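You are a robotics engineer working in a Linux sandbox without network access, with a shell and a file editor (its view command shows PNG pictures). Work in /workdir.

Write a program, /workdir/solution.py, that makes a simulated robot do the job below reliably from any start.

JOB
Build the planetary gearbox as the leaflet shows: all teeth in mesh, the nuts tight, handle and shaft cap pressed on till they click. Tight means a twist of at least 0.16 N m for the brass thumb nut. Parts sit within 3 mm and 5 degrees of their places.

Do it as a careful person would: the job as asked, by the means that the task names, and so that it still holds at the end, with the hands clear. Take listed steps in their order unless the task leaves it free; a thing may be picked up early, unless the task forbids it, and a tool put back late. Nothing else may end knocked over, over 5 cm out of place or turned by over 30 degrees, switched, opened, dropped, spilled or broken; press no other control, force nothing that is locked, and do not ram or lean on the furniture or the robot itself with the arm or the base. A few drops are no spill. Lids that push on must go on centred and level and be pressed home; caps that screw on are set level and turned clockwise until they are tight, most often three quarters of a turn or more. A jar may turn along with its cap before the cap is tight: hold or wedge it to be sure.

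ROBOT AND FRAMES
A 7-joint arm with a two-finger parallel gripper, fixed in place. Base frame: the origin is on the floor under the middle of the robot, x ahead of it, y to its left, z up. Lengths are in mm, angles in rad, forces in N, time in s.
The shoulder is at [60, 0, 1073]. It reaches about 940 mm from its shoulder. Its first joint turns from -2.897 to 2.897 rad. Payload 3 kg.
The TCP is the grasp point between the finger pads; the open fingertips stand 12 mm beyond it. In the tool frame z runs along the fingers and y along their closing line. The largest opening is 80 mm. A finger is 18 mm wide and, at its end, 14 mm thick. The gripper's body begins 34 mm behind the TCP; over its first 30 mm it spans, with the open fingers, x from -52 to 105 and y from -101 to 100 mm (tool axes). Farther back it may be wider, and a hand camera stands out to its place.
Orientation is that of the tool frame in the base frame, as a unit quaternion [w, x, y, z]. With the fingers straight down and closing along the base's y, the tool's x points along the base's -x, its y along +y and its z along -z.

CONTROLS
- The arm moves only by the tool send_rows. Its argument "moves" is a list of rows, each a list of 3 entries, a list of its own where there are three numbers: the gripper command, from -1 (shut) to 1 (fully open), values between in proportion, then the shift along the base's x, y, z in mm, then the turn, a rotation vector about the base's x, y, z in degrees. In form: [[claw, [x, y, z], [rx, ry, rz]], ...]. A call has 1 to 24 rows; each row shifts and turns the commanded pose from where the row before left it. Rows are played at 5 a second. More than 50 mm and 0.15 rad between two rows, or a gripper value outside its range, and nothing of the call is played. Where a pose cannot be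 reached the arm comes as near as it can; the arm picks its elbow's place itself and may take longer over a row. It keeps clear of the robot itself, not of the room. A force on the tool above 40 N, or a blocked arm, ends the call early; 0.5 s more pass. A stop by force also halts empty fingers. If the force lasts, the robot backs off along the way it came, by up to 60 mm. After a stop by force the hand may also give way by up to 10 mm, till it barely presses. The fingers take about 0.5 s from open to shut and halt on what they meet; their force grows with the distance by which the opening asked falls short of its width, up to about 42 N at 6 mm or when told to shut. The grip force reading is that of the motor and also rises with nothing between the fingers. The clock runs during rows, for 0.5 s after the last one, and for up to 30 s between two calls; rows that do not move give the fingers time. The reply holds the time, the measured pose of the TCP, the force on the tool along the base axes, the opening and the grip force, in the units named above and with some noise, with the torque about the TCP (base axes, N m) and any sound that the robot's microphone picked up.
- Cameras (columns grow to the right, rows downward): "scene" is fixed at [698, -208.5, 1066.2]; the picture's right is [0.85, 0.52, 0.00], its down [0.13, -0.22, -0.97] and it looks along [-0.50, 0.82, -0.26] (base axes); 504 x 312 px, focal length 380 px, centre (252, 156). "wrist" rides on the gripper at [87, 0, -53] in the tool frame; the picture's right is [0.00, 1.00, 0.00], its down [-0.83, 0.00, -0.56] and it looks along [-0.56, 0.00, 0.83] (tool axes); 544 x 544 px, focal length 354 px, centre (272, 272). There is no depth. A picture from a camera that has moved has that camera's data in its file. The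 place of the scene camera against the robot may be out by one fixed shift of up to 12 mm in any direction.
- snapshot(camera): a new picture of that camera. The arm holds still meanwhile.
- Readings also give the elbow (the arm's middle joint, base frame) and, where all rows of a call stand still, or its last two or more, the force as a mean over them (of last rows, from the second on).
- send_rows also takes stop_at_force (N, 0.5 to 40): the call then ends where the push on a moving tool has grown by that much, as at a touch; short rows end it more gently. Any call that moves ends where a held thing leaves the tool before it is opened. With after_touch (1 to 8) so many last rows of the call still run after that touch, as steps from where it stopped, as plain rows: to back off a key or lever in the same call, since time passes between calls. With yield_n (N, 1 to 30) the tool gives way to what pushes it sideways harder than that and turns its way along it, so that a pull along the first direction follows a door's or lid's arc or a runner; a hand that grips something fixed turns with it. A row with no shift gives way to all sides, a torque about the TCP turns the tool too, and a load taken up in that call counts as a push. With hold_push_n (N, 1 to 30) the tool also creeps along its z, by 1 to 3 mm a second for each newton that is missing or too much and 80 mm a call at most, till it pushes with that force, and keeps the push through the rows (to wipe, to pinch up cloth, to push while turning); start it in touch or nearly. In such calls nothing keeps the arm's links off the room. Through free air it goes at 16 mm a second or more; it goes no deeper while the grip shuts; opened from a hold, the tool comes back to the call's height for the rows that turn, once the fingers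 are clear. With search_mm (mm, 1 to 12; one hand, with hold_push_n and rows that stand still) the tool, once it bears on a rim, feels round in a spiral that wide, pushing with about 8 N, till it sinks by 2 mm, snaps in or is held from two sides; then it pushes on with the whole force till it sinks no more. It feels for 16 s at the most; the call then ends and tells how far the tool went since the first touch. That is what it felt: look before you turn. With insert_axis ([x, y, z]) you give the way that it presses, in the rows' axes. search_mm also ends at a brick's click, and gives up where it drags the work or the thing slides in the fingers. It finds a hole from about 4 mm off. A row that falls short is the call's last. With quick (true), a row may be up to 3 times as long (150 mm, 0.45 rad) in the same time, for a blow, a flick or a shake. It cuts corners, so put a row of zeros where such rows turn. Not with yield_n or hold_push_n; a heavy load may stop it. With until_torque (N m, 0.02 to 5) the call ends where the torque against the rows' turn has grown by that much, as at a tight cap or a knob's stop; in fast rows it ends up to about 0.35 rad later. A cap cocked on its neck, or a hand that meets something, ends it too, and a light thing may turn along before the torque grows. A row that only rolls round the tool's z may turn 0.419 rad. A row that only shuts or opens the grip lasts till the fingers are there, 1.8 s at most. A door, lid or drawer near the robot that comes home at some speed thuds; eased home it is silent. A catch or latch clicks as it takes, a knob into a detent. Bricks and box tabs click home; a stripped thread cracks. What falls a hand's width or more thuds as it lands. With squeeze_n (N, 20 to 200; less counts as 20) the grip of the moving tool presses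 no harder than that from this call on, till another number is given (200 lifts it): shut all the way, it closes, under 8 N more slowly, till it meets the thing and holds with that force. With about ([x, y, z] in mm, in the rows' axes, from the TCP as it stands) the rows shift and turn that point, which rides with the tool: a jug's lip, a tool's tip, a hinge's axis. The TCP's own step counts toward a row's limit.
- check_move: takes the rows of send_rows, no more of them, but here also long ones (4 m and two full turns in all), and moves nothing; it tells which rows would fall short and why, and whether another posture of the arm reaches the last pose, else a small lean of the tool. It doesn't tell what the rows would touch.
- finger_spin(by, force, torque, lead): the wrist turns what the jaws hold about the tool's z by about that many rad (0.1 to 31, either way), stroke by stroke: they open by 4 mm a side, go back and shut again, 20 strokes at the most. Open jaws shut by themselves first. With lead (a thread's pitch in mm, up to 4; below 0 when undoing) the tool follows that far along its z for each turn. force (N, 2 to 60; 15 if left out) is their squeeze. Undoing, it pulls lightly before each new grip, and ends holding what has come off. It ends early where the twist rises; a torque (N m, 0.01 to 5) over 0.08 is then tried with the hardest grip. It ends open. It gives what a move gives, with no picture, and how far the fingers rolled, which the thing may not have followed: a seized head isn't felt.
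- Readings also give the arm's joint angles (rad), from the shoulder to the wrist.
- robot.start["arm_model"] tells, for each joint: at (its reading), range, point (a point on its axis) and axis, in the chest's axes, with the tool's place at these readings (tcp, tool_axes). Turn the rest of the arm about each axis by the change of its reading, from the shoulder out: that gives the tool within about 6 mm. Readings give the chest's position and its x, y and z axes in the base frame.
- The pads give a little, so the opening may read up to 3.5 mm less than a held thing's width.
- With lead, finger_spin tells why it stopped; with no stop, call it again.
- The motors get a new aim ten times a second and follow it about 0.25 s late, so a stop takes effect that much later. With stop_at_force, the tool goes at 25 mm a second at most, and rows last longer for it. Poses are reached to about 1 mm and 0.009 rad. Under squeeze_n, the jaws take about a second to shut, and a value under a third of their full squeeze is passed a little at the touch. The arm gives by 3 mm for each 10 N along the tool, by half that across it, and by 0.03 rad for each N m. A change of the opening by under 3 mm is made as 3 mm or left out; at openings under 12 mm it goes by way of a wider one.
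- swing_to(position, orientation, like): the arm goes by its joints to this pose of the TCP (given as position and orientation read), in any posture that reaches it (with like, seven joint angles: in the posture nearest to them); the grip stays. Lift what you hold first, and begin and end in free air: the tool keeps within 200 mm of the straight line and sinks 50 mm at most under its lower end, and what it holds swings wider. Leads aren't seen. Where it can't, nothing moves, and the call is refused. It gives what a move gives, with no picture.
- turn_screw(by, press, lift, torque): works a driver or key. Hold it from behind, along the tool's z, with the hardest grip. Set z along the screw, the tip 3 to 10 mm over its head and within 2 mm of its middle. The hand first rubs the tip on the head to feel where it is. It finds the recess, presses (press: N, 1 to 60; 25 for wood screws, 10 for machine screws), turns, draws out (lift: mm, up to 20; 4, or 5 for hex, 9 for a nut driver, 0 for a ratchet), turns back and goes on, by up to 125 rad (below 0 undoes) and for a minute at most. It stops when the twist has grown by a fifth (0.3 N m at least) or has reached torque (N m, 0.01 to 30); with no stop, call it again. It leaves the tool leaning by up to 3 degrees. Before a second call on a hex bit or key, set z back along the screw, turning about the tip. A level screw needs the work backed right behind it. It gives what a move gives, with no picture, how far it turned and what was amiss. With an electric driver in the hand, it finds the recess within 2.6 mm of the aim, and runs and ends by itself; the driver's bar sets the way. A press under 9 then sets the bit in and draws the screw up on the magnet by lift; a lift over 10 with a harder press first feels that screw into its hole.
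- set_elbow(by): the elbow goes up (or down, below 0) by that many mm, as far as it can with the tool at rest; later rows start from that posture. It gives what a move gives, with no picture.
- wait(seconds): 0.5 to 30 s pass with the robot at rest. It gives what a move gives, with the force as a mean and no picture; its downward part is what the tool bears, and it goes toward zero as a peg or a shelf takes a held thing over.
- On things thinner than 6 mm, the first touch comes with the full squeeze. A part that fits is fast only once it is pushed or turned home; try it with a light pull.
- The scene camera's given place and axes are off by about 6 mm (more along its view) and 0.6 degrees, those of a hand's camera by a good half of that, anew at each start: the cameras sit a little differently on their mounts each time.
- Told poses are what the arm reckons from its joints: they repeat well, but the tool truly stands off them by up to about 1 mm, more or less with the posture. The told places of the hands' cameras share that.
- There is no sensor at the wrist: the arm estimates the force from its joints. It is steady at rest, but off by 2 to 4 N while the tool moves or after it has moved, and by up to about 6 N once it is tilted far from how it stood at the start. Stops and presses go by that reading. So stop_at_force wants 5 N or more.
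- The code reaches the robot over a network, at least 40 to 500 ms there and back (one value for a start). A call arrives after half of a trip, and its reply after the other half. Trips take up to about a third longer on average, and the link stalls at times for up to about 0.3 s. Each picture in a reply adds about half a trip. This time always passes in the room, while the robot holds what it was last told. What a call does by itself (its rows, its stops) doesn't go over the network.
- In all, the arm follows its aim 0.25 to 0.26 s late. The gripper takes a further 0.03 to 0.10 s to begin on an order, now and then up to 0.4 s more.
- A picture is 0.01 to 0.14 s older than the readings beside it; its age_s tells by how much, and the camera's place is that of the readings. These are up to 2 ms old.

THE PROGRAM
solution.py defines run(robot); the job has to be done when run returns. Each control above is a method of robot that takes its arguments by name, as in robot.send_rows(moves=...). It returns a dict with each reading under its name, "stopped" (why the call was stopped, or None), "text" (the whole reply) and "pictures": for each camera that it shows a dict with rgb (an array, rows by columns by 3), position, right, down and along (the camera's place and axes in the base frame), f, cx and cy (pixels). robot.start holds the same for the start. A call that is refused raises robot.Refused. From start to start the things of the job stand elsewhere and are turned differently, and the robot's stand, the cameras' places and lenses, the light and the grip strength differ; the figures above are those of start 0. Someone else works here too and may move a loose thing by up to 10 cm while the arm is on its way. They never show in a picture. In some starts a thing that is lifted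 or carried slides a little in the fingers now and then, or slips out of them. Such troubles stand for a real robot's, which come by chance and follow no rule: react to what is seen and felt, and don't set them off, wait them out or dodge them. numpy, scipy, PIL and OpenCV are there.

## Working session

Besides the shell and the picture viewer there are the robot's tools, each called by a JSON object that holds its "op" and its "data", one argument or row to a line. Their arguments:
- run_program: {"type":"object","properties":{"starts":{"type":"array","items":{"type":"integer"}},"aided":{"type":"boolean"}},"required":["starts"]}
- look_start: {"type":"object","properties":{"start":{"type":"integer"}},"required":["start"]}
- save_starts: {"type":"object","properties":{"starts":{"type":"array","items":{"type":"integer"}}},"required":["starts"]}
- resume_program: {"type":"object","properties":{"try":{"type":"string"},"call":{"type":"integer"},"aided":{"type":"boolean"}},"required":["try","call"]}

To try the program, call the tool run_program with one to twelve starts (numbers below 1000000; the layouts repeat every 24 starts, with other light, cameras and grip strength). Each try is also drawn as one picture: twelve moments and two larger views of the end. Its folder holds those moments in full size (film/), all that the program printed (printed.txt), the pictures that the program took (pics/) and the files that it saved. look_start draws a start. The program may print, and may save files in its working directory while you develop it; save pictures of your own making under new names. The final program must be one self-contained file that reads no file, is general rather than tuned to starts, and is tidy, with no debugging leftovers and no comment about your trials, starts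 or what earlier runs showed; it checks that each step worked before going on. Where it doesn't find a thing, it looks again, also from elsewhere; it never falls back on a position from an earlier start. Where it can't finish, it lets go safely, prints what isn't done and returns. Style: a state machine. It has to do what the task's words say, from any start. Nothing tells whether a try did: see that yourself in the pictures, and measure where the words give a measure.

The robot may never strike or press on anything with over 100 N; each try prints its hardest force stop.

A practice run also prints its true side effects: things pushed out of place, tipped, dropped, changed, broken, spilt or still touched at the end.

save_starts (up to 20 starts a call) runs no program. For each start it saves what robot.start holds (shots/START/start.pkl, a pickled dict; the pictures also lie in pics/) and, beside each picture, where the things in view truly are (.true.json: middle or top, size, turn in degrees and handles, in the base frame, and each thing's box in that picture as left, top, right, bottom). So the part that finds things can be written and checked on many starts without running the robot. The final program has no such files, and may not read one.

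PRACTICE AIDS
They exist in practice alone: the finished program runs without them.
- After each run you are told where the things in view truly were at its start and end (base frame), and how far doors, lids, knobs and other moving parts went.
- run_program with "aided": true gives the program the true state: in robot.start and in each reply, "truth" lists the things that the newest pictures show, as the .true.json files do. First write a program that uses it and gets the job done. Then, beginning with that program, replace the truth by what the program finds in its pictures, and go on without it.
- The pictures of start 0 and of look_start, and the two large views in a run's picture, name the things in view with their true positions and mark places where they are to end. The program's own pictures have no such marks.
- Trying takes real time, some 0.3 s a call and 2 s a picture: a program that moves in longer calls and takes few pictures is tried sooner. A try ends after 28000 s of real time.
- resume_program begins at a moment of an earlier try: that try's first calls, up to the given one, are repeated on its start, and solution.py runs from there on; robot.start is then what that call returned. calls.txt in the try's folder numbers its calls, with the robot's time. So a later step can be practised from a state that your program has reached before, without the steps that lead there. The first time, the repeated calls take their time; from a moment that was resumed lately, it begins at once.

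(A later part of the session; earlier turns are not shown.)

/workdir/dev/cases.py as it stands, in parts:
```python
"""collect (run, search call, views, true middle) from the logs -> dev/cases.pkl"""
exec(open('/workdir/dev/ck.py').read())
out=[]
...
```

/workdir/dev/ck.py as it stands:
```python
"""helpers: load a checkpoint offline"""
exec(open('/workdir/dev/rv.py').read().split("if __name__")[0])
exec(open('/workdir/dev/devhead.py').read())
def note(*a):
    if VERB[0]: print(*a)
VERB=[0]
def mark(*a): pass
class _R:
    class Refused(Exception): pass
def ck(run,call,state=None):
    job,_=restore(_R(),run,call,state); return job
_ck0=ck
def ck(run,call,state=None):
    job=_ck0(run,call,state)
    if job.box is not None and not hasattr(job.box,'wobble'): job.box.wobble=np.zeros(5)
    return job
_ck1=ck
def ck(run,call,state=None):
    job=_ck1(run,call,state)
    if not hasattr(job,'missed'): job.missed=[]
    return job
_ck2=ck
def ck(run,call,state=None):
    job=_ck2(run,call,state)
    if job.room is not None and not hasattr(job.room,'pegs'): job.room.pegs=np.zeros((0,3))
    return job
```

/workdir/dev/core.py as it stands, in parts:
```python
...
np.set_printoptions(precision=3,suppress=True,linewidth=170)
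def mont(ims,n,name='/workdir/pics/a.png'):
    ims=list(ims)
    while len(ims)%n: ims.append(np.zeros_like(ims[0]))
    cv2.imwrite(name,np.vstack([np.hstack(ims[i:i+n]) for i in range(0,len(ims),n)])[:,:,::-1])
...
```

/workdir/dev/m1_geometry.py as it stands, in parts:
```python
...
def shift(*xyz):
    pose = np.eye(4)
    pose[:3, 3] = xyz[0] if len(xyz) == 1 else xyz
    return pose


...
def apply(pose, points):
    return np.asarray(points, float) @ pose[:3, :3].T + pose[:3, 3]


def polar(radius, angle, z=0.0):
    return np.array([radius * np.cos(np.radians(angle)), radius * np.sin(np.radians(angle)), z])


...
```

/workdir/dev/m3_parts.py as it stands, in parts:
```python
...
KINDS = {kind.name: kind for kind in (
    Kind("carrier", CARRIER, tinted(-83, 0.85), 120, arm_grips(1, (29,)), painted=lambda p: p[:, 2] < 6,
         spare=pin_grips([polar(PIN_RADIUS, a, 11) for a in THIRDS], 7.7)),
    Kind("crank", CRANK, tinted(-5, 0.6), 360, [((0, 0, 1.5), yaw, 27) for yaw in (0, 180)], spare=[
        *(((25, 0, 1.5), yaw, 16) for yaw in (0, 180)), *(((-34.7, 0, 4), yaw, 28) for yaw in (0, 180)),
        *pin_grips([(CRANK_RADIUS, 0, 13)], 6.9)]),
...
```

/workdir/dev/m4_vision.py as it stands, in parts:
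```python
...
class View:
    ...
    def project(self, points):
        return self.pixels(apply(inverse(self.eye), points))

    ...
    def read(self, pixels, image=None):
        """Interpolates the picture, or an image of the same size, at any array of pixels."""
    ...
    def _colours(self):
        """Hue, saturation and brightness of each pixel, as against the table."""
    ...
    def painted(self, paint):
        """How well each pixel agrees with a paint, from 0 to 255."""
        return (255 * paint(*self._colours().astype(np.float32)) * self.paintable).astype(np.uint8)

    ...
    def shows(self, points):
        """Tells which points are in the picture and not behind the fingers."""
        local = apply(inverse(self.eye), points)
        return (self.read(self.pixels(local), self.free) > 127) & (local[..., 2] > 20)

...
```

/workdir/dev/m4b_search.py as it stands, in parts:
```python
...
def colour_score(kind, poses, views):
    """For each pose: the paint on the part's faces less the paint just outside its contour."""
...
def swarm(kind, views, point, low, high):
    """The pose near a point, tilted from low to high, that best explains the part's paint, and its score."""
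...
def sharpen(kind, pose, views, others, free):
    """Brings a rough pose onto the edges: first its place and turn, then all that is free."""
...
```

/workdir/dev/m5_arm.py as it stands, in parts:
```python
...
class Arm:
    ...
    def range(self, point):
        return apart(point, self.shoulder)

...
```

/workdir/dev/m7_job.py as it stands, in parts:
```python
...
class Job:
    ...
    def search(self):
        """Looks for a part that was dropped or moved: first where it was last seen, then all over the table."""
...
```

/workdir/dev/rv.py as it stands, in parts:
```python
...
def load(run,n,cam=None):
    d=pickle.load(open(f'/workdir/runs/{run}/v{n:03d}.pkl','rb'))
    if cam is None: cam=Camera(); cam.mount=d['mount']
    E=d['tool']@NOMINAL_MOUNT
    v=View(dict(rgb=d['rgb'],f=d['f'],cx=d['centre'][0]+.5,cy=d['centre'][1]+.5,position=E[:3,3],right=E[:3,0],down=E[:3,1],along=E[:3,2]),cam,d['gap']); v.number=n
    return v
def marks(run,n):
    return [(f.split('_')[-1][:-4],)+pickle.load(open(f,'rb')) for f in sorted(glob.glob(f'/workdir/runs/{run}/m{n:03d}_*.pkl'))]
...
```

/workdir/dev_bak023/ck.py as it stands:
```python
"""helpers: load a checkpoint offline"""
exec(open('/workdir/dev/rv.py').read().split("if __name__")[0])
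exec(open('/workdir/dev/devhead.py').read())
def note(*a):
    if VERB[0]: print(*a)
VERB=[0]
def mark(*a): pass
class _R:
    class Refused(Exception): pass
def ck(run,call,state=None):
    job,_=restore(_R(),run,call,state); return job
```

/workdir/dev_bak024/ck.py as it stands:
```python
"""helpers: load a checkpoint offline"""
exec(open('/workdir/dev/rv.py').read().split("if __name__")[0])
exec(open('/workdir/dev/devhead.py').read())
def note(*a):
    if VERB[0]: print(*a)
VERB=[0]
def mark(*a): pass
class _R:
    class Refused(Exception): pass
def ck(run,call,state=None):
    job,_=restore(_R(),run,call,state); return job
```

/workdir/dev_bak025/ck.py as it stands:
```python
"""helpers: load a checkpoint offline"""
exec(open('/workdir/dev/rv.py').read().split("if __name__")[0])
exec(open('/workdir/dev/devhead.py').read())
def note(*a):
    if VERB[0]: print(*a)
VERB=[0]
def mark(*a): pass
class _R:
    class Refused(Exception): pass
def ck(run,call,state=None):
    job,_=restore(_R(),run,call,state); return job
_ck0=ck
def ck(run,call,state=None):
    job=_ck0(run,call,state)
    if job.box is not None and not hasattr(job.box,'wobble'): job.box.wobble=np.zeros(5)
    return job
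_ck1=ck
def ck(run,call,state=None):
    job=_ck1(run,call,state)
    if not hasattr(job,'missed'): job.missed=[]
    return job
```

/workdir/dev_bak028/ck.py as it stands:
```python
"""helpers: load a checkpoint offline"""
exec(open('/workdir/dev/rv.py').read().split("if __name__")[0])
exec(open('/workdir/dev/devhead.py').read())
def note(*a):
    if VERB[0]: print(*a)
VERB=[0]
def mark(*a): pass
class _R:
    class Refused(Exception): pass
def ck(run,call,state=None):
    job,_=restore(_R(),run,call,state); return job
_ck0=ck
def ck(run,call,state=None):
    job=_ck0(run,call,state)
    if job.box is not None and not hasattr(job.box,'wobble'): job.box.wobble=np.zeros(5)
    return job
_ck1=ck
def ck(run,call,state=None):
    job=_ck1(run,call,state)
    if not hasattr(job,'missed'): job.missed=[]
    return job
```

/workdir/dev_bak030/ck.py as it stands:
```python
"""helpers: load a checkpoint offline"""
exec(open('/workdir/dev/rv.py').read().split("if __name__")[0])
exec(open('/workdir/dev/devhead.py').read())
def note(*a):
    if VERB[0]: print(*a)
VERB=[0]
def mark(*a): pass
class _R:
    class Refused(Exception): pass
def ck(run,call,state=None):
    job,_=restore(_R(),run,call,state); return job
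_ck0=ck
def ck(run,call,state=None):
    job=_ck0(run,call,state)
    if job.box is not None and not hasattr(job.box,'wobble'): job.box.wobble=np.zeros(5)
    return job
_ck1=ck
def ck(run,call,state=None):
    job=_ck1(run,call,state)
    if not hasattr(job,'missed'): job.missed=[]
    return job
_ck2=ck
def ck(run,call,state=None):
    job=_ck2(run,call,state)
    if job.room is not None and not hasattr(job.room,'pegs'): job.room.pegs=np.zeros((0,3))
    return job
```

```bash
cd /workdir && python dev/lg.py 030_start125 53 246 | cut -c1-200
```

```text
===== choose carrier 108.4 call 53
PLAN carrier 13 ((11.7), array([783.95, 72.5 , 767.2 , -27.59, 0.02, -0.17]))
===== approach carrier 108.4 call 53
VIEW 21
RESIGHT [ 0.12 -0.18 -0.17 -0.1 0.05 0.05] 0.63 [0.87]
VIEW 22
DOWN [ 0.12 -0.09 -0.2 -0.04 -0.08 0.07] 0.54 [275.07 727.15 753.93]
===== take carrier 121.2 call 59
===== carry carrier 124.0 call 61
===== align carrier 127.0 call 62
VIEW 23
BOX [-0.16 -0.1 -0.27 0. -0. -0.04 0. 0. 0. ] [0.79 0.21] angle 60.0 tip [0. 0. 0.]
HELD [ 0.75 -0.09 -0.26 -0.15 0.14 -0.43] 0.69
OFFSET [-0.55 -0.41 74.68 0.06 0.23 0.14] drop 7.08
AIMED [ 0.35 0.09 68.58 0.32 -0.29 0.13]
===== lower carrier 130.7 call 66
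{'stop_at_force': 8} t132.9 p[417.2, 585.9, 837.1] F[-0.7, 1.3, -1.1] gap14.9 q7 0.07 stopped in row 6: the force on the tool changed by as much as was asked; the commanded pose now lies on the row's 
{'stop_at_force': 8} t137.0 p[417.2, 585.6, 836.6] F[-0.7, 0.2, 0.8] gap14.9 q7 0.06 stopped in row 5: the force on the tool changed by as much as was asked; the commanded pose now lies on the row's l
{'stop_at_force': 12} t146.5 p[416.9, 586.5, 822.3] F[-0.7, 0.7, 2.2] gap15.1 q7 0.06 stopped in row 7: the force on the tool changed by as much as was asked; the commanded pose now lies on the row's 
{'stop_at_force': 12} t150.8 p[417.7, 586.6, 813.7] F[-1.0, 0.0, 0.4] gap15.1 q7 0.07 stopped in row 7: the force on the tool changed by as much as was asked; the commanded pose now lies on the row's 
{'stop_at_force': 12} t155.0 p[419.8, 590.1, 808.9] F[-0.6, 0.4, -1.6] gap15.1 q7 0.07 stopped in row 7: the force on the tool changed by as much as was asked; the commanded pose now lies on the row's
{'stop_at_force': 12} t159.0 p[419.4, 590.4, 808.6] F[-0.7, 1.1, -0.2] gap15.1 q7 0.07 stopped in row 6: the force on the tool changed by as much as was asked; the commanded pose now lies on the row's
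{'stop_at_force': 12} t162.8 p[417.9, 590.5, 809.8] F[-0.6, 1.3, 0.8] gap15.1 q7 0.07 stopped in row 5: the force on the tool changed by as much as was asked; the commanded pose now lies on the row's 
{'stop_at_force': 12} t166.5 p[416.4, 587.6, 813.7] F[-1.0, 1.4, -0.2] gap15.1 q7 0.07 stopped in row 4: the force on the tool changed by as much as was asked; the commanded pose now lies on the row's
{'stop_at_force': 12} t170.3 p[417.1, 586.8, 813.7] F[0.4, -0.4, -0.3] gap15.1 q7 0.08 stopped in row 5: the force on the tool changed by as much as was asked; the commanded pose now lies on the row's
{'stop_at_force': 12} t174.4 p[419.7, 589.2, 809.9] F[-1.7, 1.2, 0.2] gap15.1 q7 0.07 stopped in row 6: the force on the tool changed by as much as was asked; the commanded pose now lies on the row's 
===== back_off carrier 174.4 call 98
SETBACK it does not go onto its seat
===== align carrier 176.8 call 99
VIEW 24
BOX [ 0.1 0.2 -0.17 0. 0. -0.02 0. 0. 0. ] [0.77 0.22] angle 60.0 tip [0. 0. 0.]
HELD [-0.36 0.06 0.47 -0.08 1.64 0.29] 0.10
SLID 0.7 [-0.56 0.38 3.64 1.03 -2.42 2.04] 0.19
SLID 8.4 [ 3.64 0.08 -6.65 -0.3 -3.01 0.9 ] 0.11
SLIPPED
===== set_down carrier 176.8 call 100
SETBACK it cannot be held in a way that fits
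{'stop_at_force': 6} t190.2 p[226.6, 675.6, 773.6] F[0.6, 0.4, 0.1] gap15.1 q7 0.07 stopped in row 11: the force on the tool changed by as much as was asked; the commanded pose now lies on the row's l
===== search carrier 193.2 call 105
SETBACK it cannot be found
VIEW 25
VIEW 26
VIEW 27
BOX [0.01 0.1 0.08 0. 0.01 0.05 0. 0. 0. ] [0.82 0.74] angle 60.0 tip [0. 0. 0.]
GONE []
 seen carrier [217.39 645.67 759.83] 0.77 (array([219.91, 648.39, 748.18]), 0, True)
DETECT carrier [(array([219.91, 648.39, 748.18]), 0)]
===== choose carrier 202.6 call 111
PLAN carrier 13 ((10.1), array([696.86, 76.12, 761.19, -0.3 , -0.04, -0.03]))
===== approach carrier 202.6 call 111
VIEW 28
RESIGHT [-0.09 -0. -0.58 0.07 0.03 0.06] 0.73 [0.84]
VIEW 29
DOWN [-0.11 -0.12 -0.2 0.09 0.03 0.08] 0.60 [219.8 648.27 747.98]
===== take carrier 215.6 call 117
===== carry carrier 218.4 call 119
===== align carrier 221.4 call 120
VIEW 30
BOX [ 0.09 -0.14 -0.26 0. -0. 0. 0. 0. 0. ] [0.8 0.17] angle 60.0 tip [0. 0. 0.]
HELD [ 0.84 0.1 0.24 0.31 -0.09 0.17] 0.68
OFFSET [-1.56 -0.71 74.2 -0.25 -0.07 -0.07] drop 7.73
AIMED [-0.16 0.09 71.9 -0.25 -0.07 -0.07]
===== lower carrier 223.1 call 122
===== release carrier 229.9 call 124
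===== retreat carrier 231.4 call 125
===== check carrier 235.0 call 127
VIEW 31
BOX [-0.13 -0.04 -0.18 -0. -0.01 -0.03 0. 0. 0. ] [0.86 0. ] angle 60.0 tip [0. 0. 0.]
ON SEAT [ 0.37 0.06 0.31 0.1 -0.23 -0.16] 0.67
===== choose bearing 235.0 call 128
PLAN bearing 13 ((5.1), array([707.13, 87.45, 763.78, -6.61, 0.04, 0.18]))
PLAN bearing 13 ((5.0), array([671.23, 83.99, 763.06, -1.48, 0.09, 0.15]))
PLAN bearing 13 ((5.1), array([745.15, 90.58, 763.93, 5.76, 0. , 0.27]))
===== approach bearing 235.0 call 128
VIEW 32
RESIGHT [ 0.74 -0.35 0.34 0.1 0.13 -0. ] 0.69 [0.92]
VIEW 33
DOWN [ 0.12 -0.39 0.94 -0.26 0.72 -0. ] 0.47 [130.19 667.13 752. ]
===== take bearing 254.4 call 135
===== carry bearing 257.3 call 137
===== align bearing 261.7 call 138
VIEW 34
BOX [-0.01 -0.06 -0.2 -0. 0. -0.04 0.08 -1.14 -0.02] [0.78 0. 0.56] angle 59.9 tip [-1.14 -0.02 0. ]
HELD [0.03 0.01 0.42 0.08 0.24 0. ] 0.70
OFFSET [ -1.17 -0.7 66.09 0.76 1.27 -79.84] drop 0.0
===== align bearing 269.3 call 142
VIEW 35
BOX [ 0.09 0.06 -0.22 -0.01 0.01 0.07 0.05 1.36 -0.2 ] [0.75 0. 0.45] angle 60.0 tip [ 0.22 -0.22 0. ]
HELD [ 0.01 -0.14 0.57 0.07 0.6 0. ] 0.46
SLID 0.7 [-0.04 -0.14 0.62 0.11 0.53 0. ] 0.46
SLID 8.4 [-0.41 -0.15 0.89 0.09 0.01 0. ] 0.46
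OFFSET [-0.22 -0.19 25.69 -0.83 -1.74 -0.19] drop 0.0
AIMED [ 0.48 0.21 18.89 0.11 -0.28 -0.34]
===== start bearing 274.6 call 147
{'hold_push_n': 9, } t279.8 p[423.9, 595.4, 785.7] F[0.7, -1.8, 5.9] gap20.8 q7 -0.67 
{'hold_push_n': 13, } t281.9 p[423.5, 595.2, 784.3] F[2.5, 0.9, 11.4] gap20.8 q7 -0.67 
{'hold_push_n': 17, } t283.9 p[423.0, 594.2, 779.5] F[2.7, 2.9, 14.1] gap20.8 q7 -0.67 
{'hold_push_n': 4, } t286.3 p[423.0, 594.1, 779.3] F[2.8, 2.0, 3.4] gap20.8 q7 -0.67 
VIEW 36
BOX [-0.05 -0.41 -0.01 0.01 -0.01 0.05 -0.4 0.35 -0.26] [0.73 0. 0.46] angle 59.6 tip [ 6.36 10.13 0. ]
HELD [ 0.03 -0.04 0.29 0.13 0.57 -0. ] 0.53
SLID 0.7 [ 0.05 -0.05 0.28 0.2 0.61 -0. ] 0.53
STARTED [0.74 6.47 1.6 ]
===== press bearing 290.1 call 156
VIEW 37
BOX [ 0.18 0.26 -0.22 0.01 -0.01 0. -0.17 -1.34 -1.86] [0.77 0. 0.44] angle 59.4 tip [-0.27 -0.17 0. ]
ON SEAT [-0.12 0.17 6.1 -1.77 0.83 -0. ] 0.41
{'hold_push_n': 23, } t301.8 p[424.0, 593.9, 777.7] F[1.3, 6.7, 21.6] gap11.6 q7 -0.58 
PRESSED -0.52 False
{'hold_push_n': 4, } t304.2 p[423.9, 593.4, 778.1] F[0.0, 2.8, 3.1] gap11.6 q7 -0.58 
===== retreat bearing 306.1 call 165
===== check bearing 309.3 call 167
VIEW 38
BOX [-0.12 -0.16 -0.26 0. -0.01 -0.1 -0.8 -0.35 -1.18] [0.8 0. 0.55] angle 58.6 tip [0.67 0.54 0. ]
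ON SEAT [-0.25 -0.03 -1.59 -0.28 -0.46 0. ] 0.44
===== choose bearing 309.3 call 168
PLAN bearing 13 ((4.6), array([707.13, 87.45, 763.78, -6.61, 0.04, 0.18]))
PLAN bearing 13 ((4.6), array([745.15, 90.58, 763.93, 5.76, 0. , 0.27]))
===== approach bearing 309.3 call 168
VIEW 39
RESIGHT [-1.05 -0.26 -0.97 0.24 -0.19 0. ] 0.59 [0.93]
VIEW 40
DOWN [-0.17 -0.55 0.13 0.48 -0.56 0. ] 0.43 [ 91.03 705.85 751.91]
===== take bearing 326.6 call 175
===== carry bearing 329.5 call 177
===== align bearing 333.8 call 178
VIEW 41
BOX [-0.16 0.3 -0.11 -0. -0.01 0.16 -0.07 -0.34 -0.06] [0.79 0. 0.58 0.56] angle 58.5 tip [0.33 0.48 0. ]
HELD [-0.28 0.08 0.8 0.24 -0.19 -0. ] 0.50
SLID 0.7 [-0.77 0.03 1.12 0.31 -0.43 -0. ] 0.54
SLID 8.4 [-2.93 -0.07 2.57 0.14 -1.78 -0.01] 0.59
PINS [0] {0: 34, 120: -38, 240: -33}
OFFSET [ 1.37 0.14 63.12 2.55 0.56 79.99] drop 0.0
===== align bearing 342.0 call 182
VIEW 42
BOX [ 0.02 0.02 -0.08 -0. -0.01 -0.15 0.14 -0.15 0.1 ] [0.75 0. 0.54 0.6 ] angle 58.7 tip [0.18 0.58 0. ]
HELD [ 0.46 0.03 -0.67 0.15 0.53 0. ] 0.66
PINS [0] {0: 43, 120: -88, 240: -76}
OFFSET [-0.49 0.04 26.09 -0.3 0.21 0.24] drop 0.0
AIMED [ 0.11 -0.06 22.19 0.43 -0.14 -0.27]
===== start bearing 345.0 call 185
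{'hold_push_n': 9, } t351.4 p[354.3, 565.8, 788.8] F[-2.7, 1.3, 8.5] gap20.8 q7 0.63 
{'hold_push_n': 13, } t353.4 p[354.6, 566.2, 787.2] F[-5.1, 1.9, 10.7] gap20.8 q7 0.63 
{'hold_push_n': 17, } t355.4 p[356.1, 565.5, 783.1] F[-4.0, -0.1, 11.9] gap20.8 q7 0.64 
{'hold_push_n': 4, } t357.8 p[356.1, 564.9, 783.3] F[0.1, 1.4, 4.5] gap20.5 q7 0.64 
VIEW 43
BOX [ 0.06 -0.1 -0.22 -0. -0.01 0.01 -0.21 0.78 0.15] [0.57 0. 0.57 0.67] angle 58.5 tip [-13.21 0.47 0. ]
HELD [-0.07 0.95 0.58 0.38 3.84 0. ] 0.21
SLID 0.7 [ -4.8 -0.07 -2.12 -0.17 -39.21 0.05] 0.49
SLID 8.4 [ 0.49 0.04 -4.55 0.16 -28.69 -0.04] 0.46
STARTED [ 4.61 11.66 40.11]
===== press bearing 363.2 call 194
VIEW 44
BOX [-0.11 -0.08 -0.32 0.01 0. 0.03 -2.47 -0.26 -0.18] [0.73 0. 0.62 0. ] angle 53.0 tip [-0.26 -0.18 0. ]
ON SEAT [ 0.31 -0.38 -2.22 0.96 -0.06 -0. ] 0.12
===== search bearing 365.1 call 196
SETBACK it cannot be found
VIEW 45
VIEW 46
VIEW 47
BOX [ 0.12 -0.06 -0.17 0. -0. -0.02 0.11 0.03 0.16] [0.84 0. 0.59 0.69] angle 53.1 tip [-0.23 -0.02 0. ]
BOX [ 0.01 0.01 -0.17 0. -0. -0. 0.04 0.21 0.08] [0.84 0. 0.56 0.7 ] angle 53.2 tip [-0.02 0.05 0. ]
ON SEAT [ 0.89 -0.15 -4.2 -0.23 1.14 -0. ] 0.21
GONE []
 seen bearing [336.44 563.16 759.83] 0.79 (array([336.86, 562.51, 752.38]), 0, True)
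DETECT bearing [(array([336.86, 562.51, 752.38]), 0)]
===== choose bearing 374.8 call 202
PLAN bearing 13 ((14.1), array([626.5 , 63.92, 765.52, -68.57, -7.39, -2.59]))
===== approach bearing 374.8 call 202
VIEW 48
RESIGHT [ 0.4 0.87 -1.08 0.13 -0.17 0. ] 0.72 [0.92]
VIEW 49
DOWN [ 0.32 0.65 -0.84 -0.06 -0.16 0. ] 0.45 [337.18 563.16 751.54]
===== take bearing 393.7 call 209
===== carry bearing 396.7 call 211
===== align bearing 400.3 call 212
VIEW 50
BOX [-0.1 0.22 -0.27 -0. -0. 0. -0.07 -0.08 -0.26] [0.78 0. 0.57 0.71] angle 53.1 tip [-0.1 -0.21 0. ]
HELD [ 0.12 0.04 -0.16 -0.11 0.65 0. ] 0.80
PINS [0] {0: 21, 120: -31, 240: -39}
OFFSET [ -0.72 -0.77 66.67 -8.49 8.9 -79.25] drop 0.0
===== align bearing 407.8 call 216
VIEW 51
BOX [-0.09 -0.17 -0.28 0.02 -0.01 0.13 -0.27 0.17 0.17] [0.71 0.02 0.54 0.51] angle 52.8 tip [ 0.07 -0.04 0. ]
HELD [-0.16 -0.17 0.3 -0.01 -1.27 -0. ] 0.42
SLID 0.7 [-1.5 -0.04 1.25 0.21 -1.8 -0. ] 0.48
SLID 8.4 [-11.8 -0.64 5.36 -0.6 13.68 -0.11] 0.42
PINS [0] {0: 30, 120: -86, 240: -82}
OFFSET [-0.94 0.5 23.21 2.37 1.29 0.35] drop 0.0
AIMED [ 0.66 0.2 19.21 -0.24 -0.12 -0.17]
===== start bearing 413.7 call 221
{'hold_push_n': 9, } t419.1 p[358.6, 569.8, 787.4] F[-3.9, 0.1, 7.3] gap20.8 q7 -0.87 
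{'hold_push_n': 13, } t421.1 p[358.7, 569.8, 786.9] F[-5.6, 0.0, 12.2] gap20.8 q7 -0.87 
{'hold_push_n': 17, } t423.2 p[359.1, 570.2, 785.0] F[-3.9, 0.7, 16.8] gap20.8 q7 -0.87 
{'hold_push_n': 4, } t425.6 p[358.7, 568.7, 784.9] F[-0.2, 1.3, 4.1] gap20.8 q7 -0.86 
VIEW 52
BOX [ 0.34 -0.06 0.06 0.02 -0. -0.18 -0.64 -1.21 -0.64] [0.7 0.01 0.64 0.55] angle 55.2 tip [-13.11 0.86 0. ]
HELD [-0.16 -0.28 0.26 0.15 0.17 -0. ] 0.32
SLID 0.7 [ 1.68 -0.36 -1.14 0.9 3.82 0.04] 0.34
SLID 8.4 [-4.44 0.02 -7.11 0.53 24.32 0.12] 0.50
STARTED [ 6.46 17.7 24.6 ]
===== back_off bearing 428.9 call 229
SETBACK it does not go onto its seat
===== carry bearing 430.5 call 230
===== set_down bearing 430.5 call 230
SETBACK it cannot be held in a way that fits
{'stop_at_force': 6} t438.0 p[183.0, 589.2, 780.6] F[-0.8, 1.7, 1.3] gap20.8 q7 0.09 stopped in row 3: the force on the tool changed by as much as was asked; the commanded pose now lies on the row's l
===== choose bearing 440.9 call 234
===== steer bearing 440.9 call 234
SETBACK the carrier does not stay where it is put
VIEW 53
BOX [-0.02 0.07 -0.23 0. 0. 0.03 -0.5 -0.03 -0.1 ] [0.83 0. 0.02 0.02] angle 51.7 tip [-14. 0.82 0. ]
BOX [-0.09 0.06 -0.22 0. -0. 0.04 0.93 0.32 -0.15] [0.8 0. 0.01 0.02] angle 114.1 tip [ 0.32 -0.15 0. ]
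VIEW 54
VIEW 55
BOX [-0.04 0.23 -0.16 -0.01 0. 0.02 -2.13 0.16 0.27] [0.88 0. 0.07 0.05] angle 50.1 tip [-5.83 0.66 0. ]
BOX [-0.04 0.23 -0.14 -0.01 0. 0.04 -3.49 0.25 0.1 ] [0.88 0. 0.07 0.07] angle 25.7 tip [0.25 0.1 0. ]
BOX [-0.04 0.23 -0.16 -0.01 0. 0.02 -2.13 0.16 0.27] [0.88 0. 0.07 0.05] angle 50.1 tip [-5.83 0.66 0. ]
BOX [-0.04 0.23 -0.14 -0.01 0. 0.04 -3.49 0.25 0.1 ] [0.88 0. 0.07 0.07] angle 25.7 tip [0.25 0.1 0. ]
BOX [-0.91 -0.31 -0.03 0. 0. 0.02 6.91 1.14 -0.16] [0.14 0.13 0.2 0.29] angle 65.1 tip [-4.85 0.23 0. ]
BOX [-0.3 1.46 -0.02 -0. 0. 0.8 0.92 0.23 1.37] [0.18 0.27 0.2 0.25] angle 52.1 tip [-3.27 1.37 0. ]
===== choose bearing 451.4 call 240
===== steer bearing 451.4 call 240
SETBACK the carrier does not stay where it is put
VIEW 56
BOX [-0.06 -0.07 -0.33 0.01 0.01 0.03 -0.48 0. -0.21] [0.84 0. 0.02 0.03] angle 51.7 tip [-13.97 0.71 0. ]
BOX [-0.13 -0.05 -0.32 0. -0. 0.01 1.11 -0.15 -0.12] [0.8 0. 0.01 0.02] angle 102.3 tip [-0.15 -0.12 0. ]
VIEW 57
VIEW 58
BOX [-0.09 0.06 -0.09 -0. 0. 0.06 -0.8 -0.09 0.06] [0.88 0. 0.06 0.05] angle 51.4 tip [-14.06 0.98 0. ]
BOX [-0.09 0.06 -0.1 -0. 0. 0.07 3.89 0.61 0.31] [0.88 0. 0.07 0.05] angle 49.1 tip [0.61 0.31 0. ]
BOX [-0.1 0.05 -0.09 -0. 0. 0.07 1.56 -0.3 -0.03] [0.88 0. 0.05 0.04] angle 59.7 tip [-14.27 0.89 0. ]
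BOX [-0.09 0.06 -0.1 -0. 0. 0.07 3.89 0.61 0.31] [0.88 0. 0.07 0.05] angle 49.1 tip [0.61 0.31 0. ]
BOX [ 0.97 -0.11 0.03 -0. -0. 0.12 -2.91 -0.98 -0.55] [0.14 0.13 0.16 0.26] angle 52.3 tip [-8.96 -0.03 0. ]
BOX [-0.48 0.26 -0.01 -0. -0. 0.65 1.2 1.29 -0.07] [0.14 0. 0.25 0.22] angle 68.4 tip [ 1.29 -0.07 0. ]
```

```bash
cd /workdir && python dev/rv.py 030_start125 42 43 44 51 52 53 -n && cp pics/a.png pics/b.png && cat > /tmp/sv5.py <<'EOF'
exec(open('/workdir/dev/ck.py').read())
run='030_start126'; job=ck(run,492,'search'); p=np.array([390,301,754.])
views=[load(run,n,job.arm.camera) for n in list(range(1,17))+list(range(110,140)) if glob.glob(f'/workdir/runs/{run}/v{n:03d}.pkl')]
row=[]
for v in views:
    if v.shows(p):
        c=v.project(p).astype(int); im=np.pad(v.rgb,((45,45),(45,45),(0,0)))[c[1]:c[1]+90,c[0]:c[0]+90]
        im=cv2.resize(im,(260,260),interpolation=cv2.INTER_CUBIC); cv2.putText(im,f'{v.number} {c}',(4,16),0,.55,(255,0,0),2); row.append(im)
while len(row)%5: row.append(row[0]*0)
from PIL import Image
Image.fromarray(np.vstack([np.hstack(row[k:k+5]) for k in range(0,len(row),5)])).save('/workdir/pics/a.png')
EOF
python /tmp/sv5.py
```

```text
(no output)
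```

View /workdir/pics/b.png

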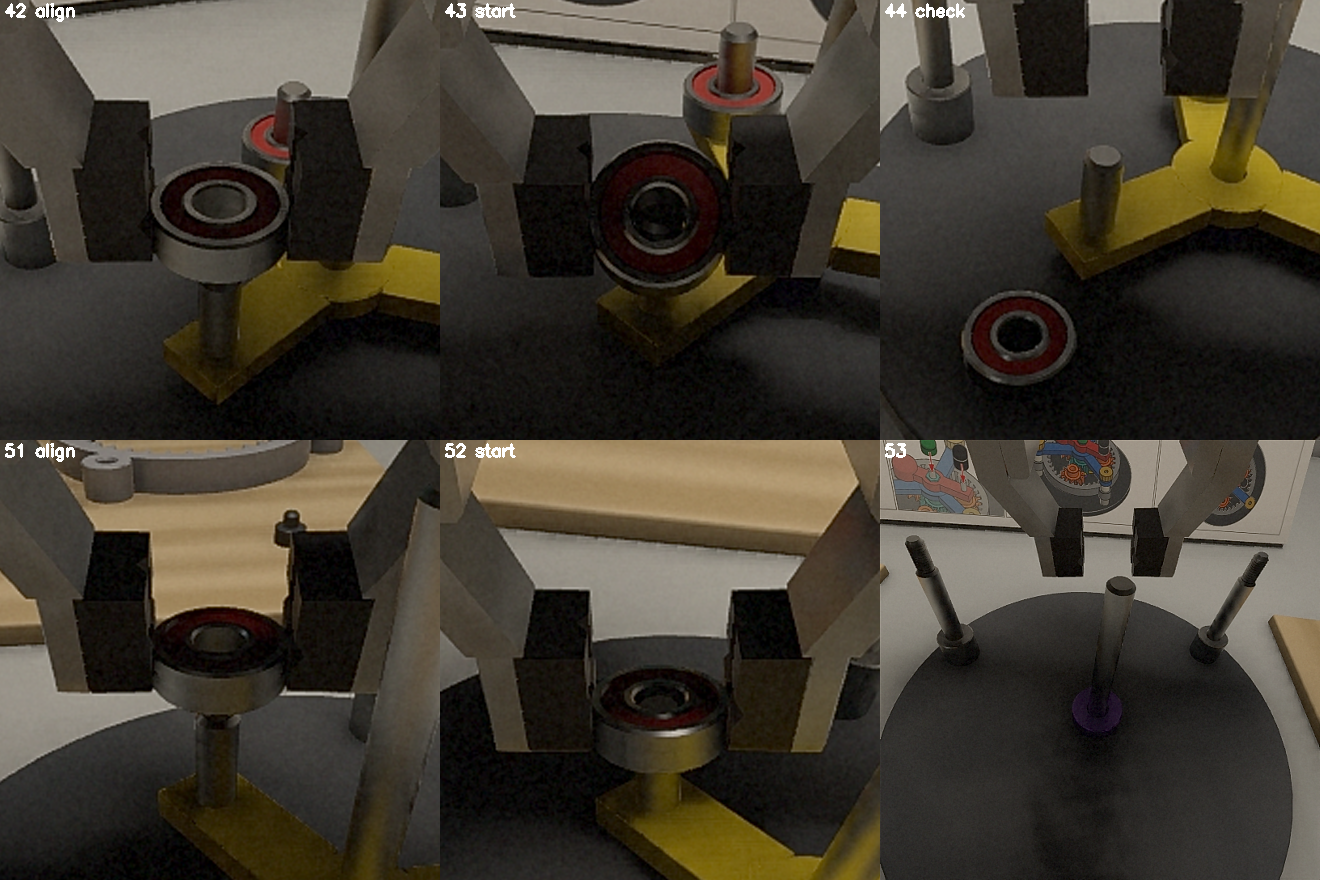

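View /workdir/pics/a.png

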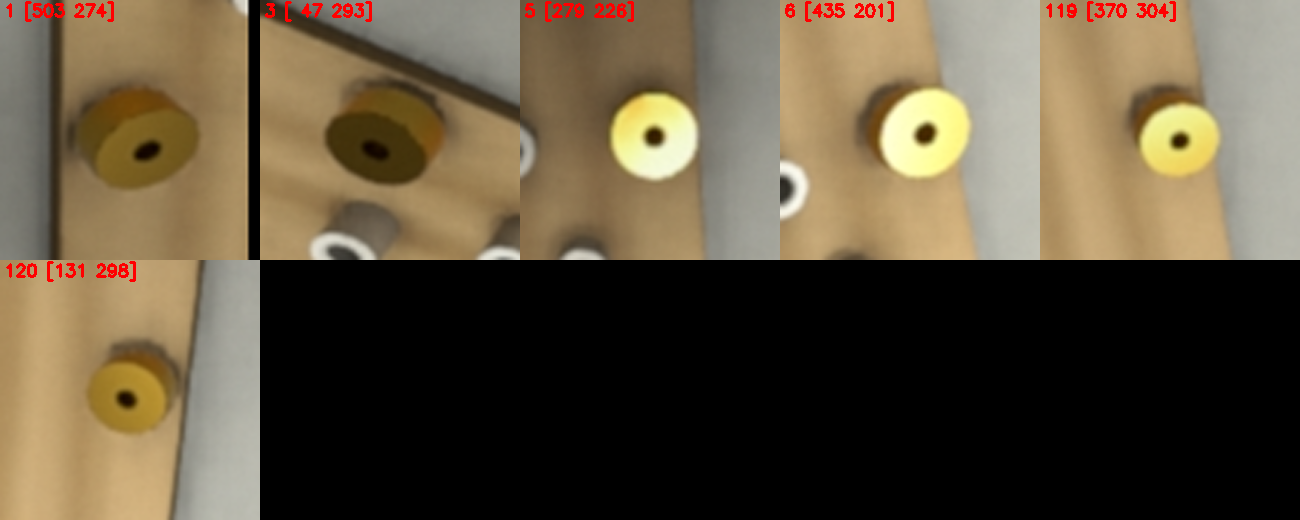

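```bash
cd /workdir && cat > /tmp/sv6.py <<'EOF'
exec(open('/workdir/dev/ck.py').read())
run='030_start126'; job=ck(run,492,'search'); p=np.array([390,301,754.]); kind=KINDS['nut']
print(job.arm.camera.white)
views=[load(run,n,job.arm.camera) for n in (1,3,5,6,119,120)]
pose=shift(390,301,748); row=[]
for v in views:
    c=v.project(p).astype(int); pt=v.painted(kind.paint)
    im=np.pad(np.dstack([pt]*3),((45,45),(45,45),(0,0)))[c[1]:c[1]+90,c[0]:c[0]+90]
    row.append(cv2.resize(im,(220,220),interpolation=cv2.INTER_CUBIC))
    q=v.project(apply(pose,[polar(8,a,12.8) for a in range(0,360,90)])).astype(int)
    P,s=sharpen(kind,pose,[v],[],False)
    print(v.number,colour_score(kind,pose[None],[v]),round(s,2),P[:3,3],[ (v.rgb[y,x],v._colours()[:,y,x]) for x,y in q][:3])
from PIL import Image
Image.fromarray(np.hstack(row)).save('/workdir/pics/a.png')
for vs in (views[2:4],views[4:]):
    for lo,hi in ((0,0),(3,28),(90,90)):
        c,P=swarm(kind,vs,np.array([388.9,298.2,754.8]),lo,hi); Q,s=sharpen(kind,P,vs,[],hi>lo); print(lo,hi,round(c,2),P[:3,3],round(s,2),Q[:3,3],colour_score(kind,Q[None],vs))
EOF
python /tmp/sv6.py
```

```text
[143. 143. 135.]
1 [0.8] 0.66 [389.15 299.79 746.85] [(array([116,  90,  29], dtype=uint8), array([-75.6 ,   0.94,  -0.14], dtype=float16)), (array([129, 100,  35], dtype=uint8), array([-75.4 ,   0.91,  -0.04], dtype=float16)), (array([122,  95,  32], dtype=uint8), array([-75.6 ,   0.93,  -0.1 ], dtype=float16))]
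3 [0.75] 0.81 [390.42 299.24 746.52] [(array([66, 50, 11], dtype=uint8), array([-76.4 ,   1.07,  -0.64], dtype=float16)), (array([67, 50, 11], dtype=uint8), array([-76.9 ,   1.11,  -0.63], dtype=float16)), (array([66, 50, 11], dtype=uint8), array([-76.94,   1.1 ,  -0.64], dtype=float16))]
5 [-0.09] 0.72 [389.71 301.18 746.5 ] [(array([245, 249, 185], dtype=uint8), array([-94.56,   0.23,   0.59], dtype=float16)), (array([244, 250, 216], dtype=uint8), array([-104.8 ,    0.09,    0.59], dtype=float16)), (array([243, 244, 148], dtype=uint8), array([-90.3 ,   0.42,   0.57], dtype=float16))]
6 [0.06] 0.72 [388.96 301.73 745.7 ] [(array([254, 254, 184], dtype=uint8), array([-89.9 ,   0.25,   0.61], dtype=float16)), (array([255, 250, 140], dtype=uint8), array([-87.94,   0.5 ,   0.61], dtype=float16)), (array([255, 255, 158], dtype=uint8), array([-90.  ,   0.41,   0.61], dtype=float16))]
119 [0.29] 0.61 [389.76 300.78 747.45] [(array([241, 219, 104], dtype=uint8), array([-82.1 ,   0.65,   0.56], dtype=float16)), (array([240, 215,  97], dtype=uint8), array([-81.06,   0.7 ,   0.56], dtype=float16)), (array([242, 238, 136], dtype=uint8), array([-88.1 ,   0.48,   0.56], dtype=float16))]
120 [0.7] 0.61 [390.86 301.23 745.21] [(array([153, 120,  40], dtype=uint8), array([-75.56,   0.93,   0.12], dtype=float16)), (array([169, 133,  42], dtype=uint8), array([-76.94,   1.  ,   0.21], dtype=float16)), (array([179, 141,  45], dtype=uint8), array([-77.1 ,   0.99,   0.27], dtype=float16))]
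0 0 0.2 [387.01 299.42 739.63] 0.69 [389.29 300.87 747.62] [0.]
3 28 0.29 [380.54 293.21 746.03] 0.29 [380.59 294.27 749.45] [0.23]
90 90 0.34 [388.93 304.74 750.81] 0.29 [390.2  304.54 751.02] [0.29]
0 0 0.64 [391.51 301.28 743.33] 0.62 [389.92 301.09 746.79] [0.62]
3 28 0.67 [387.96 297.19 749.02] 0.43 [386.16 294.75 742.33] [0.29]
90 90 0.6 [399.65 300.54 752.97] 0.35 [401.04 301.62 753.6 ] [0.54]
```

View /workdir/pics/a.png

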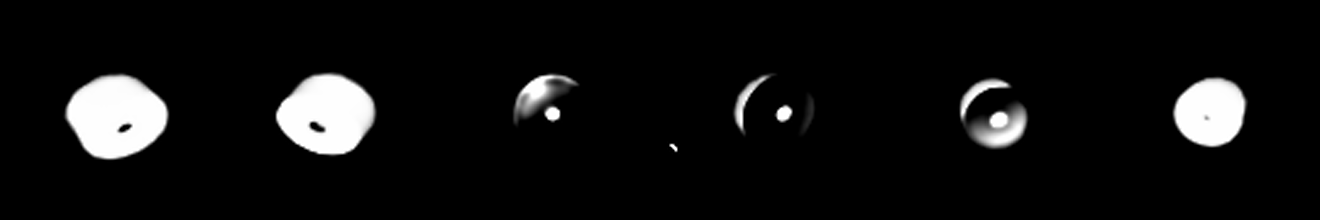

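```bash
cd /workdir && cat > /tmp/sv7.py <<'EOF'
exec(open('/workdir/dev/ck.py').read())
kind=KINDS['bearing']
for run,call,n in (('030_start125',221,52),('030_start125',185,43)):
    job=ck(run,call,'start'); v=load(run,n,job.arm.camera)
    ms=marks(run,n); P=ms[-1][3][-1][1]
    T=v.tool@job.held
    print(n,'white',job.arm.camera.white,'colour logged',colour_score(kind,P[None],[v]),'as held',colour_score(kind,T[None],[v]))
import re
# all bearing starts: tool travel against the visual verdict
for d in sorted(glob.glob('/workdir/runs/025_*')+glob.glob('/workdir/runs/029_*')+glob.glob('/workdir/runs/030_*')):
    L=open(d+'/log.txt').read().split('\n')
    for i,l in enumerate(L):
        if l.startswith('===== start bearing'):
            j=next(k for k in range(i+1,len(L)) if L[k].startswith('====='))
            z=[float(re.search(r'p\[.*?, .*?, (.*?)\]',x).group(1)) for x in L[i:j] if 'hold_push' in x]
            st=[x for x in L[i:j] if x.startswith('STARTED')]
            if not st: continue
            h=np.array(st[0][9:-1].split(),float); held=[x for x in L[i:j] if x.startswith(('HELD','SLID'))]
            nxt=[x.split()[1] for x in L[j:] if x.startswith('=====')][:2]
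            if h[1]>11 or h[2]>8 or nxt!=['press','retreat']: print(d[-12:],l.split()[-1],np.round(np.array(z)-z[0],1),h,[round(float(x.split()[-1]),2) for x in held],nxt)
EOF
python /tmp/sv7.py; grep -c "===== start bearing" runs/025_*/log.txt runs/029_*/log.txt runs/030_*/log.txt | awk -F: '{s+=$2} END {print s}'; python dev/rv.py 030_start125 52 43 51; cp pics/a.png pics/b.png; python dev/rv.py 030_start22 0 1 2 3 4 97 -n -w
```

```text
52 white [100.  95.  85.] colour logged [0.19] as held [0.48]
43 white [100.  95.  85.] colour logged [0.86] as held [0.16]
/025_start28 92 [ 0.  -1.5 -1.8 -0.9] [ 1.14 13.39  1.22] [0.74] ['press', 'retreat']
/025_start28 143 [ 0.  -1.2 -2.7 -3. ] [ 0.82 12.16  0.27] [0.47, 0.59] ['press', 'retreat']
/025_start28 184 [ 0.  -0.7 -3.5 -3.3] [ 0.56 11.49  1.78] [0.32, 0.72] ['press', 'retreat']
/025_start30 136 [ 0.  -2.  -2.3 -2.3] [ 0.4  14.22  0.74] [0.48, 0.59] ['press', 'retreat']
/025_start31 94 [ 0.  -1.  -2.3 -2.4] [ 0.98 12.01  1.36] [0.65] ['press', 'retreat']
/025_start31 180 [ 0.  -0.1 -0.4 -0.3] [ 1.15 13.59  0.25] [0.72] ['press', 'retreat']
/025_start32 170 [ 0.  -0.1 -3.5 -3.2] [ 0.2  13.85  1.66] [0.25, 0.77] ['press', 'retreat']
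/025_start33 130 [ 0.  -1.6 -3.4 -3.5] [ 0.65 11.31  0.96] [0.38, 0.47, 0.47] ['press', 'retreat']
/025_start34 131 [ 0.  -0.9 -1.3 -1.2] [ 0.29 13.01  1.4 ] [0.62] ['press', 'retreat']
/025_start34 171 [ 0.  -0.3 -1.8 -1.7] [ 0.77 12.52  0.42] [0.76] ['press', 'retreat']
/025_start35 91 [ 0.  -0.6 -5.6 -5.4] [ 0.16 11.55  0.84] [0.21, 0.74] ['press', 'retreat']
/025_start35 166 [ 0.  -0.3 -1.  -0.7] [ 1.37 13.2   3.38] [0.58, 0.59] ['press', 'retreat']
/025_start50 191 [ 0.  -0.3 -2.6 -2.7] [ 0.89 11.91  0.89] [0.75] ['press', 'retreat']
/025_start53 90 [ 0.  -1.1 -2.4 -2.4] [ 0.89 12.28  0.62] [0.63] ['press', 'retreat']
/025_start53 128 [ 0.  -1.5 -3.  -3.2] [ 1.28 11.42  0.38] [0.7] ['press', 'retreat']
029_start103 111 [ 0.  -0.9 -3.7 -3.7] [ 0.58 12.11  3.51] [0.34, 0.77] ['press', 'retreat']
029_start103 209 [ 0.  -0.4 -3.9 -4.1] [ 0.81 12.86  2.66] [0.22, 0.8] ['press', 'retreat']
/029_start72 87 [ 0.  -1.6 -2.6 -2.4] [ 0.78 12.93  0.98] [0.74] ['press', 'retreat']
/029_start72 128 [ 0.  -0.8 -3.8 -4.2] [ 0.55 12.68  0.63] [0.21, 0.65] ['press', 'retreat']
/029_start73 99 [ 0.   0.  -1.  -0.9] [ 1.66 15.43  5.08] [0.66] ['back_off', 'carry']
/029_start73 199 [ 0.  -0.2 -2.2 -2.1] [ 0.53 11.53  0.81] [0.67] ['press', 'retreat']
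/029_start75 210 [ 0.  -0.2 -1.9 -2.2] [ 2.04 11.25  0.68] [0.73] ['press', 'retreat']
/029_start77 131 [ 0.  -0.7 -2.3 -2.5] [ 0.17 12.05  0.42] [0.75] ['press', 'retreat']
/029_start77 179 [ 0.  -0.7 -2.4 -2.3] [ 1.06 11.44  1.47] [0.72] ['press', 'retreat']
/029_start78 143 [ 0.  -0.5 -2.7 -2.7] [ 0.83 11.32  0.83] [0.49, 0.5, 0.5] ['press', 'retreat']
/029_start80 125 [ 0.  -1.6 -5.  -5. ] [ 0.23 13.04  1.16] [0.34, 0.73] ['press', 'retreat']
/029_start80 164 [ 0.  -1.8 -4.3 -4.4] [ 0.09 12.04  0.33] [0.25, 0.77] ['press', 'retreat']
/029_start80 214 [ 0.  -0.9 -5.4 -5.3] [ 0.58 12.79  3.47] [0.19, 0.76] ['press', 'retreat']
/029_start82 179 [ 0.  -1.6 -3.4 -3.6] [ 1.18 11.7   1.16] [0.51, 0.61] ['press', 'retreat']
/029_start83 176 [ 0.  -0.2 -0.7 -0.9] [ 3.07 16.55  1.2 ] [0.65] ['back_off', 'carry']
/029_start83 211 [ 0.  -1.3 -1.7 -1.8] [ 0.48 11.75  1.51] [0.66] ['press', 'retreat']
/029_start83 249 [ 0.  -0.4 -2.1 -2.1] [ 0.91 12.01  2.46] [0.59, 0.59] ['press', 'retreat']
/029_start98 93 [ 0.  -0.7 -2.1 -2.6] [ 0.29 11.63  0.19] [0.61] ['press', 'retreat']
/029_start98 174 [ 0.  -1.3 -3.  -3.1] [ 1.49 11.64  0.65] [0.41, 0.73] ['press', 'retreat']
030_start120 137 [ 0.  -1.1 -2.6 -2.6] [ 0.68 12.27  0.63] [0.58, 0.58] ['press', 'retreat']
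030_start120 175 [ 0.  -0.9 -1.1 -0.9] [ 1.13 12.79  0.37] [0.68] ['press', 'retreat']
030_start121 100 [ 0.  -0.1 -0.3 -0.3] [ 1.05 16.52  0.93] [0.66] ['back_off', 'carry']
030_start121 156 [ 0.  -1.2 -2.6 -2.6] [ 1.22 11.08  0.84] [0.72] ['press', 'retreat']
030_start121 197 [ 0.  -1.2 -2.8 -1.9] [ 0.45 12.18  2.06] [0.65] ['press', 'retreat']
030_start123 137 [ 0.  -0.6 -2.6 -3. ] [ 0.99 11.04  0.61] [0.5, 0.5, 0.5] ['press', 'retreat']
030_start123 185 [ 0.  -1.  -2.3 -2.4] [ 0.21 12.45  0.49] [0.62] ['press', 'retreat']
030_start125 185 [ 0.  -1.6 -5.7 -5.5] [ 4.61 11.66 40.11] [0.22, 0.49, 0.47] ['press', 'search']
030_start125 221 [ 0.  -0.5 -2.4 -2.5] [ 6.46 17.7  24.6 ] [0.33, 0.35, 0.5] ['back_off', 'carry']
030_start126 103 [ 0.  -0.6 -4.2 -3.9] [ 0.59 14.23  0.31] [0.18, 0.73] ['press', 'retreat']
030_start126 155 [ 0.  -2.6 -2.5] [ 0.96 11.35  3.43] [0.41, 0.56] ['press', 'retreat']
030_start127 91 [ 0.  -0.3 -1.3 -0.9] [ 1.04 12.6   1.43] [0.72] ['press', 'retreat']
030_start130 88 [ 0.  -0.1 -0.4  0.3] [ 1.34 15.55  1.32] [0.68] ['back_off', 'carry']
030_start130 186 [ 0.  -0.2 -2.  -2.1] [ 0.82 11.47  0.39] [0.78] ['press', 'retreat']
/030_start22 85 [ 0.  -0.5 -4.2 -4.3] [ 1.08 11.62  0.76] [0.2, 0.65] ['press', 'retreat']
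/030_start22 125 [ 0.  -1.4 -4.9 -4.9] [ 1.17 11.78  0.95] [0.21, 0.68] ['press', 'retreat']
/030_start22 175 [ 0.  -2.2 -6.8 -6.5] [ 4.06 15.39 48.82] [0.21, 0.36, 0.51] ['back_off', 'carry']
/030_start22 215 [ 0.  -1.5 -3.6 -3.3] [ 1.79 11.07  1.54] [0.36, 0.39, 0.39] ['press', 'retreat']
/030_start23 125 [ 0.  -0.4 -2.  -2.2] [ 0.75 11.72  0.78] [0.6] ['press', 'retreat']
/030_start23 166 [ 0.  -0.8 -3.  -3. ] [ 0.61 11.92  0.95] [0.64] ['press', 'retreat']
94
```

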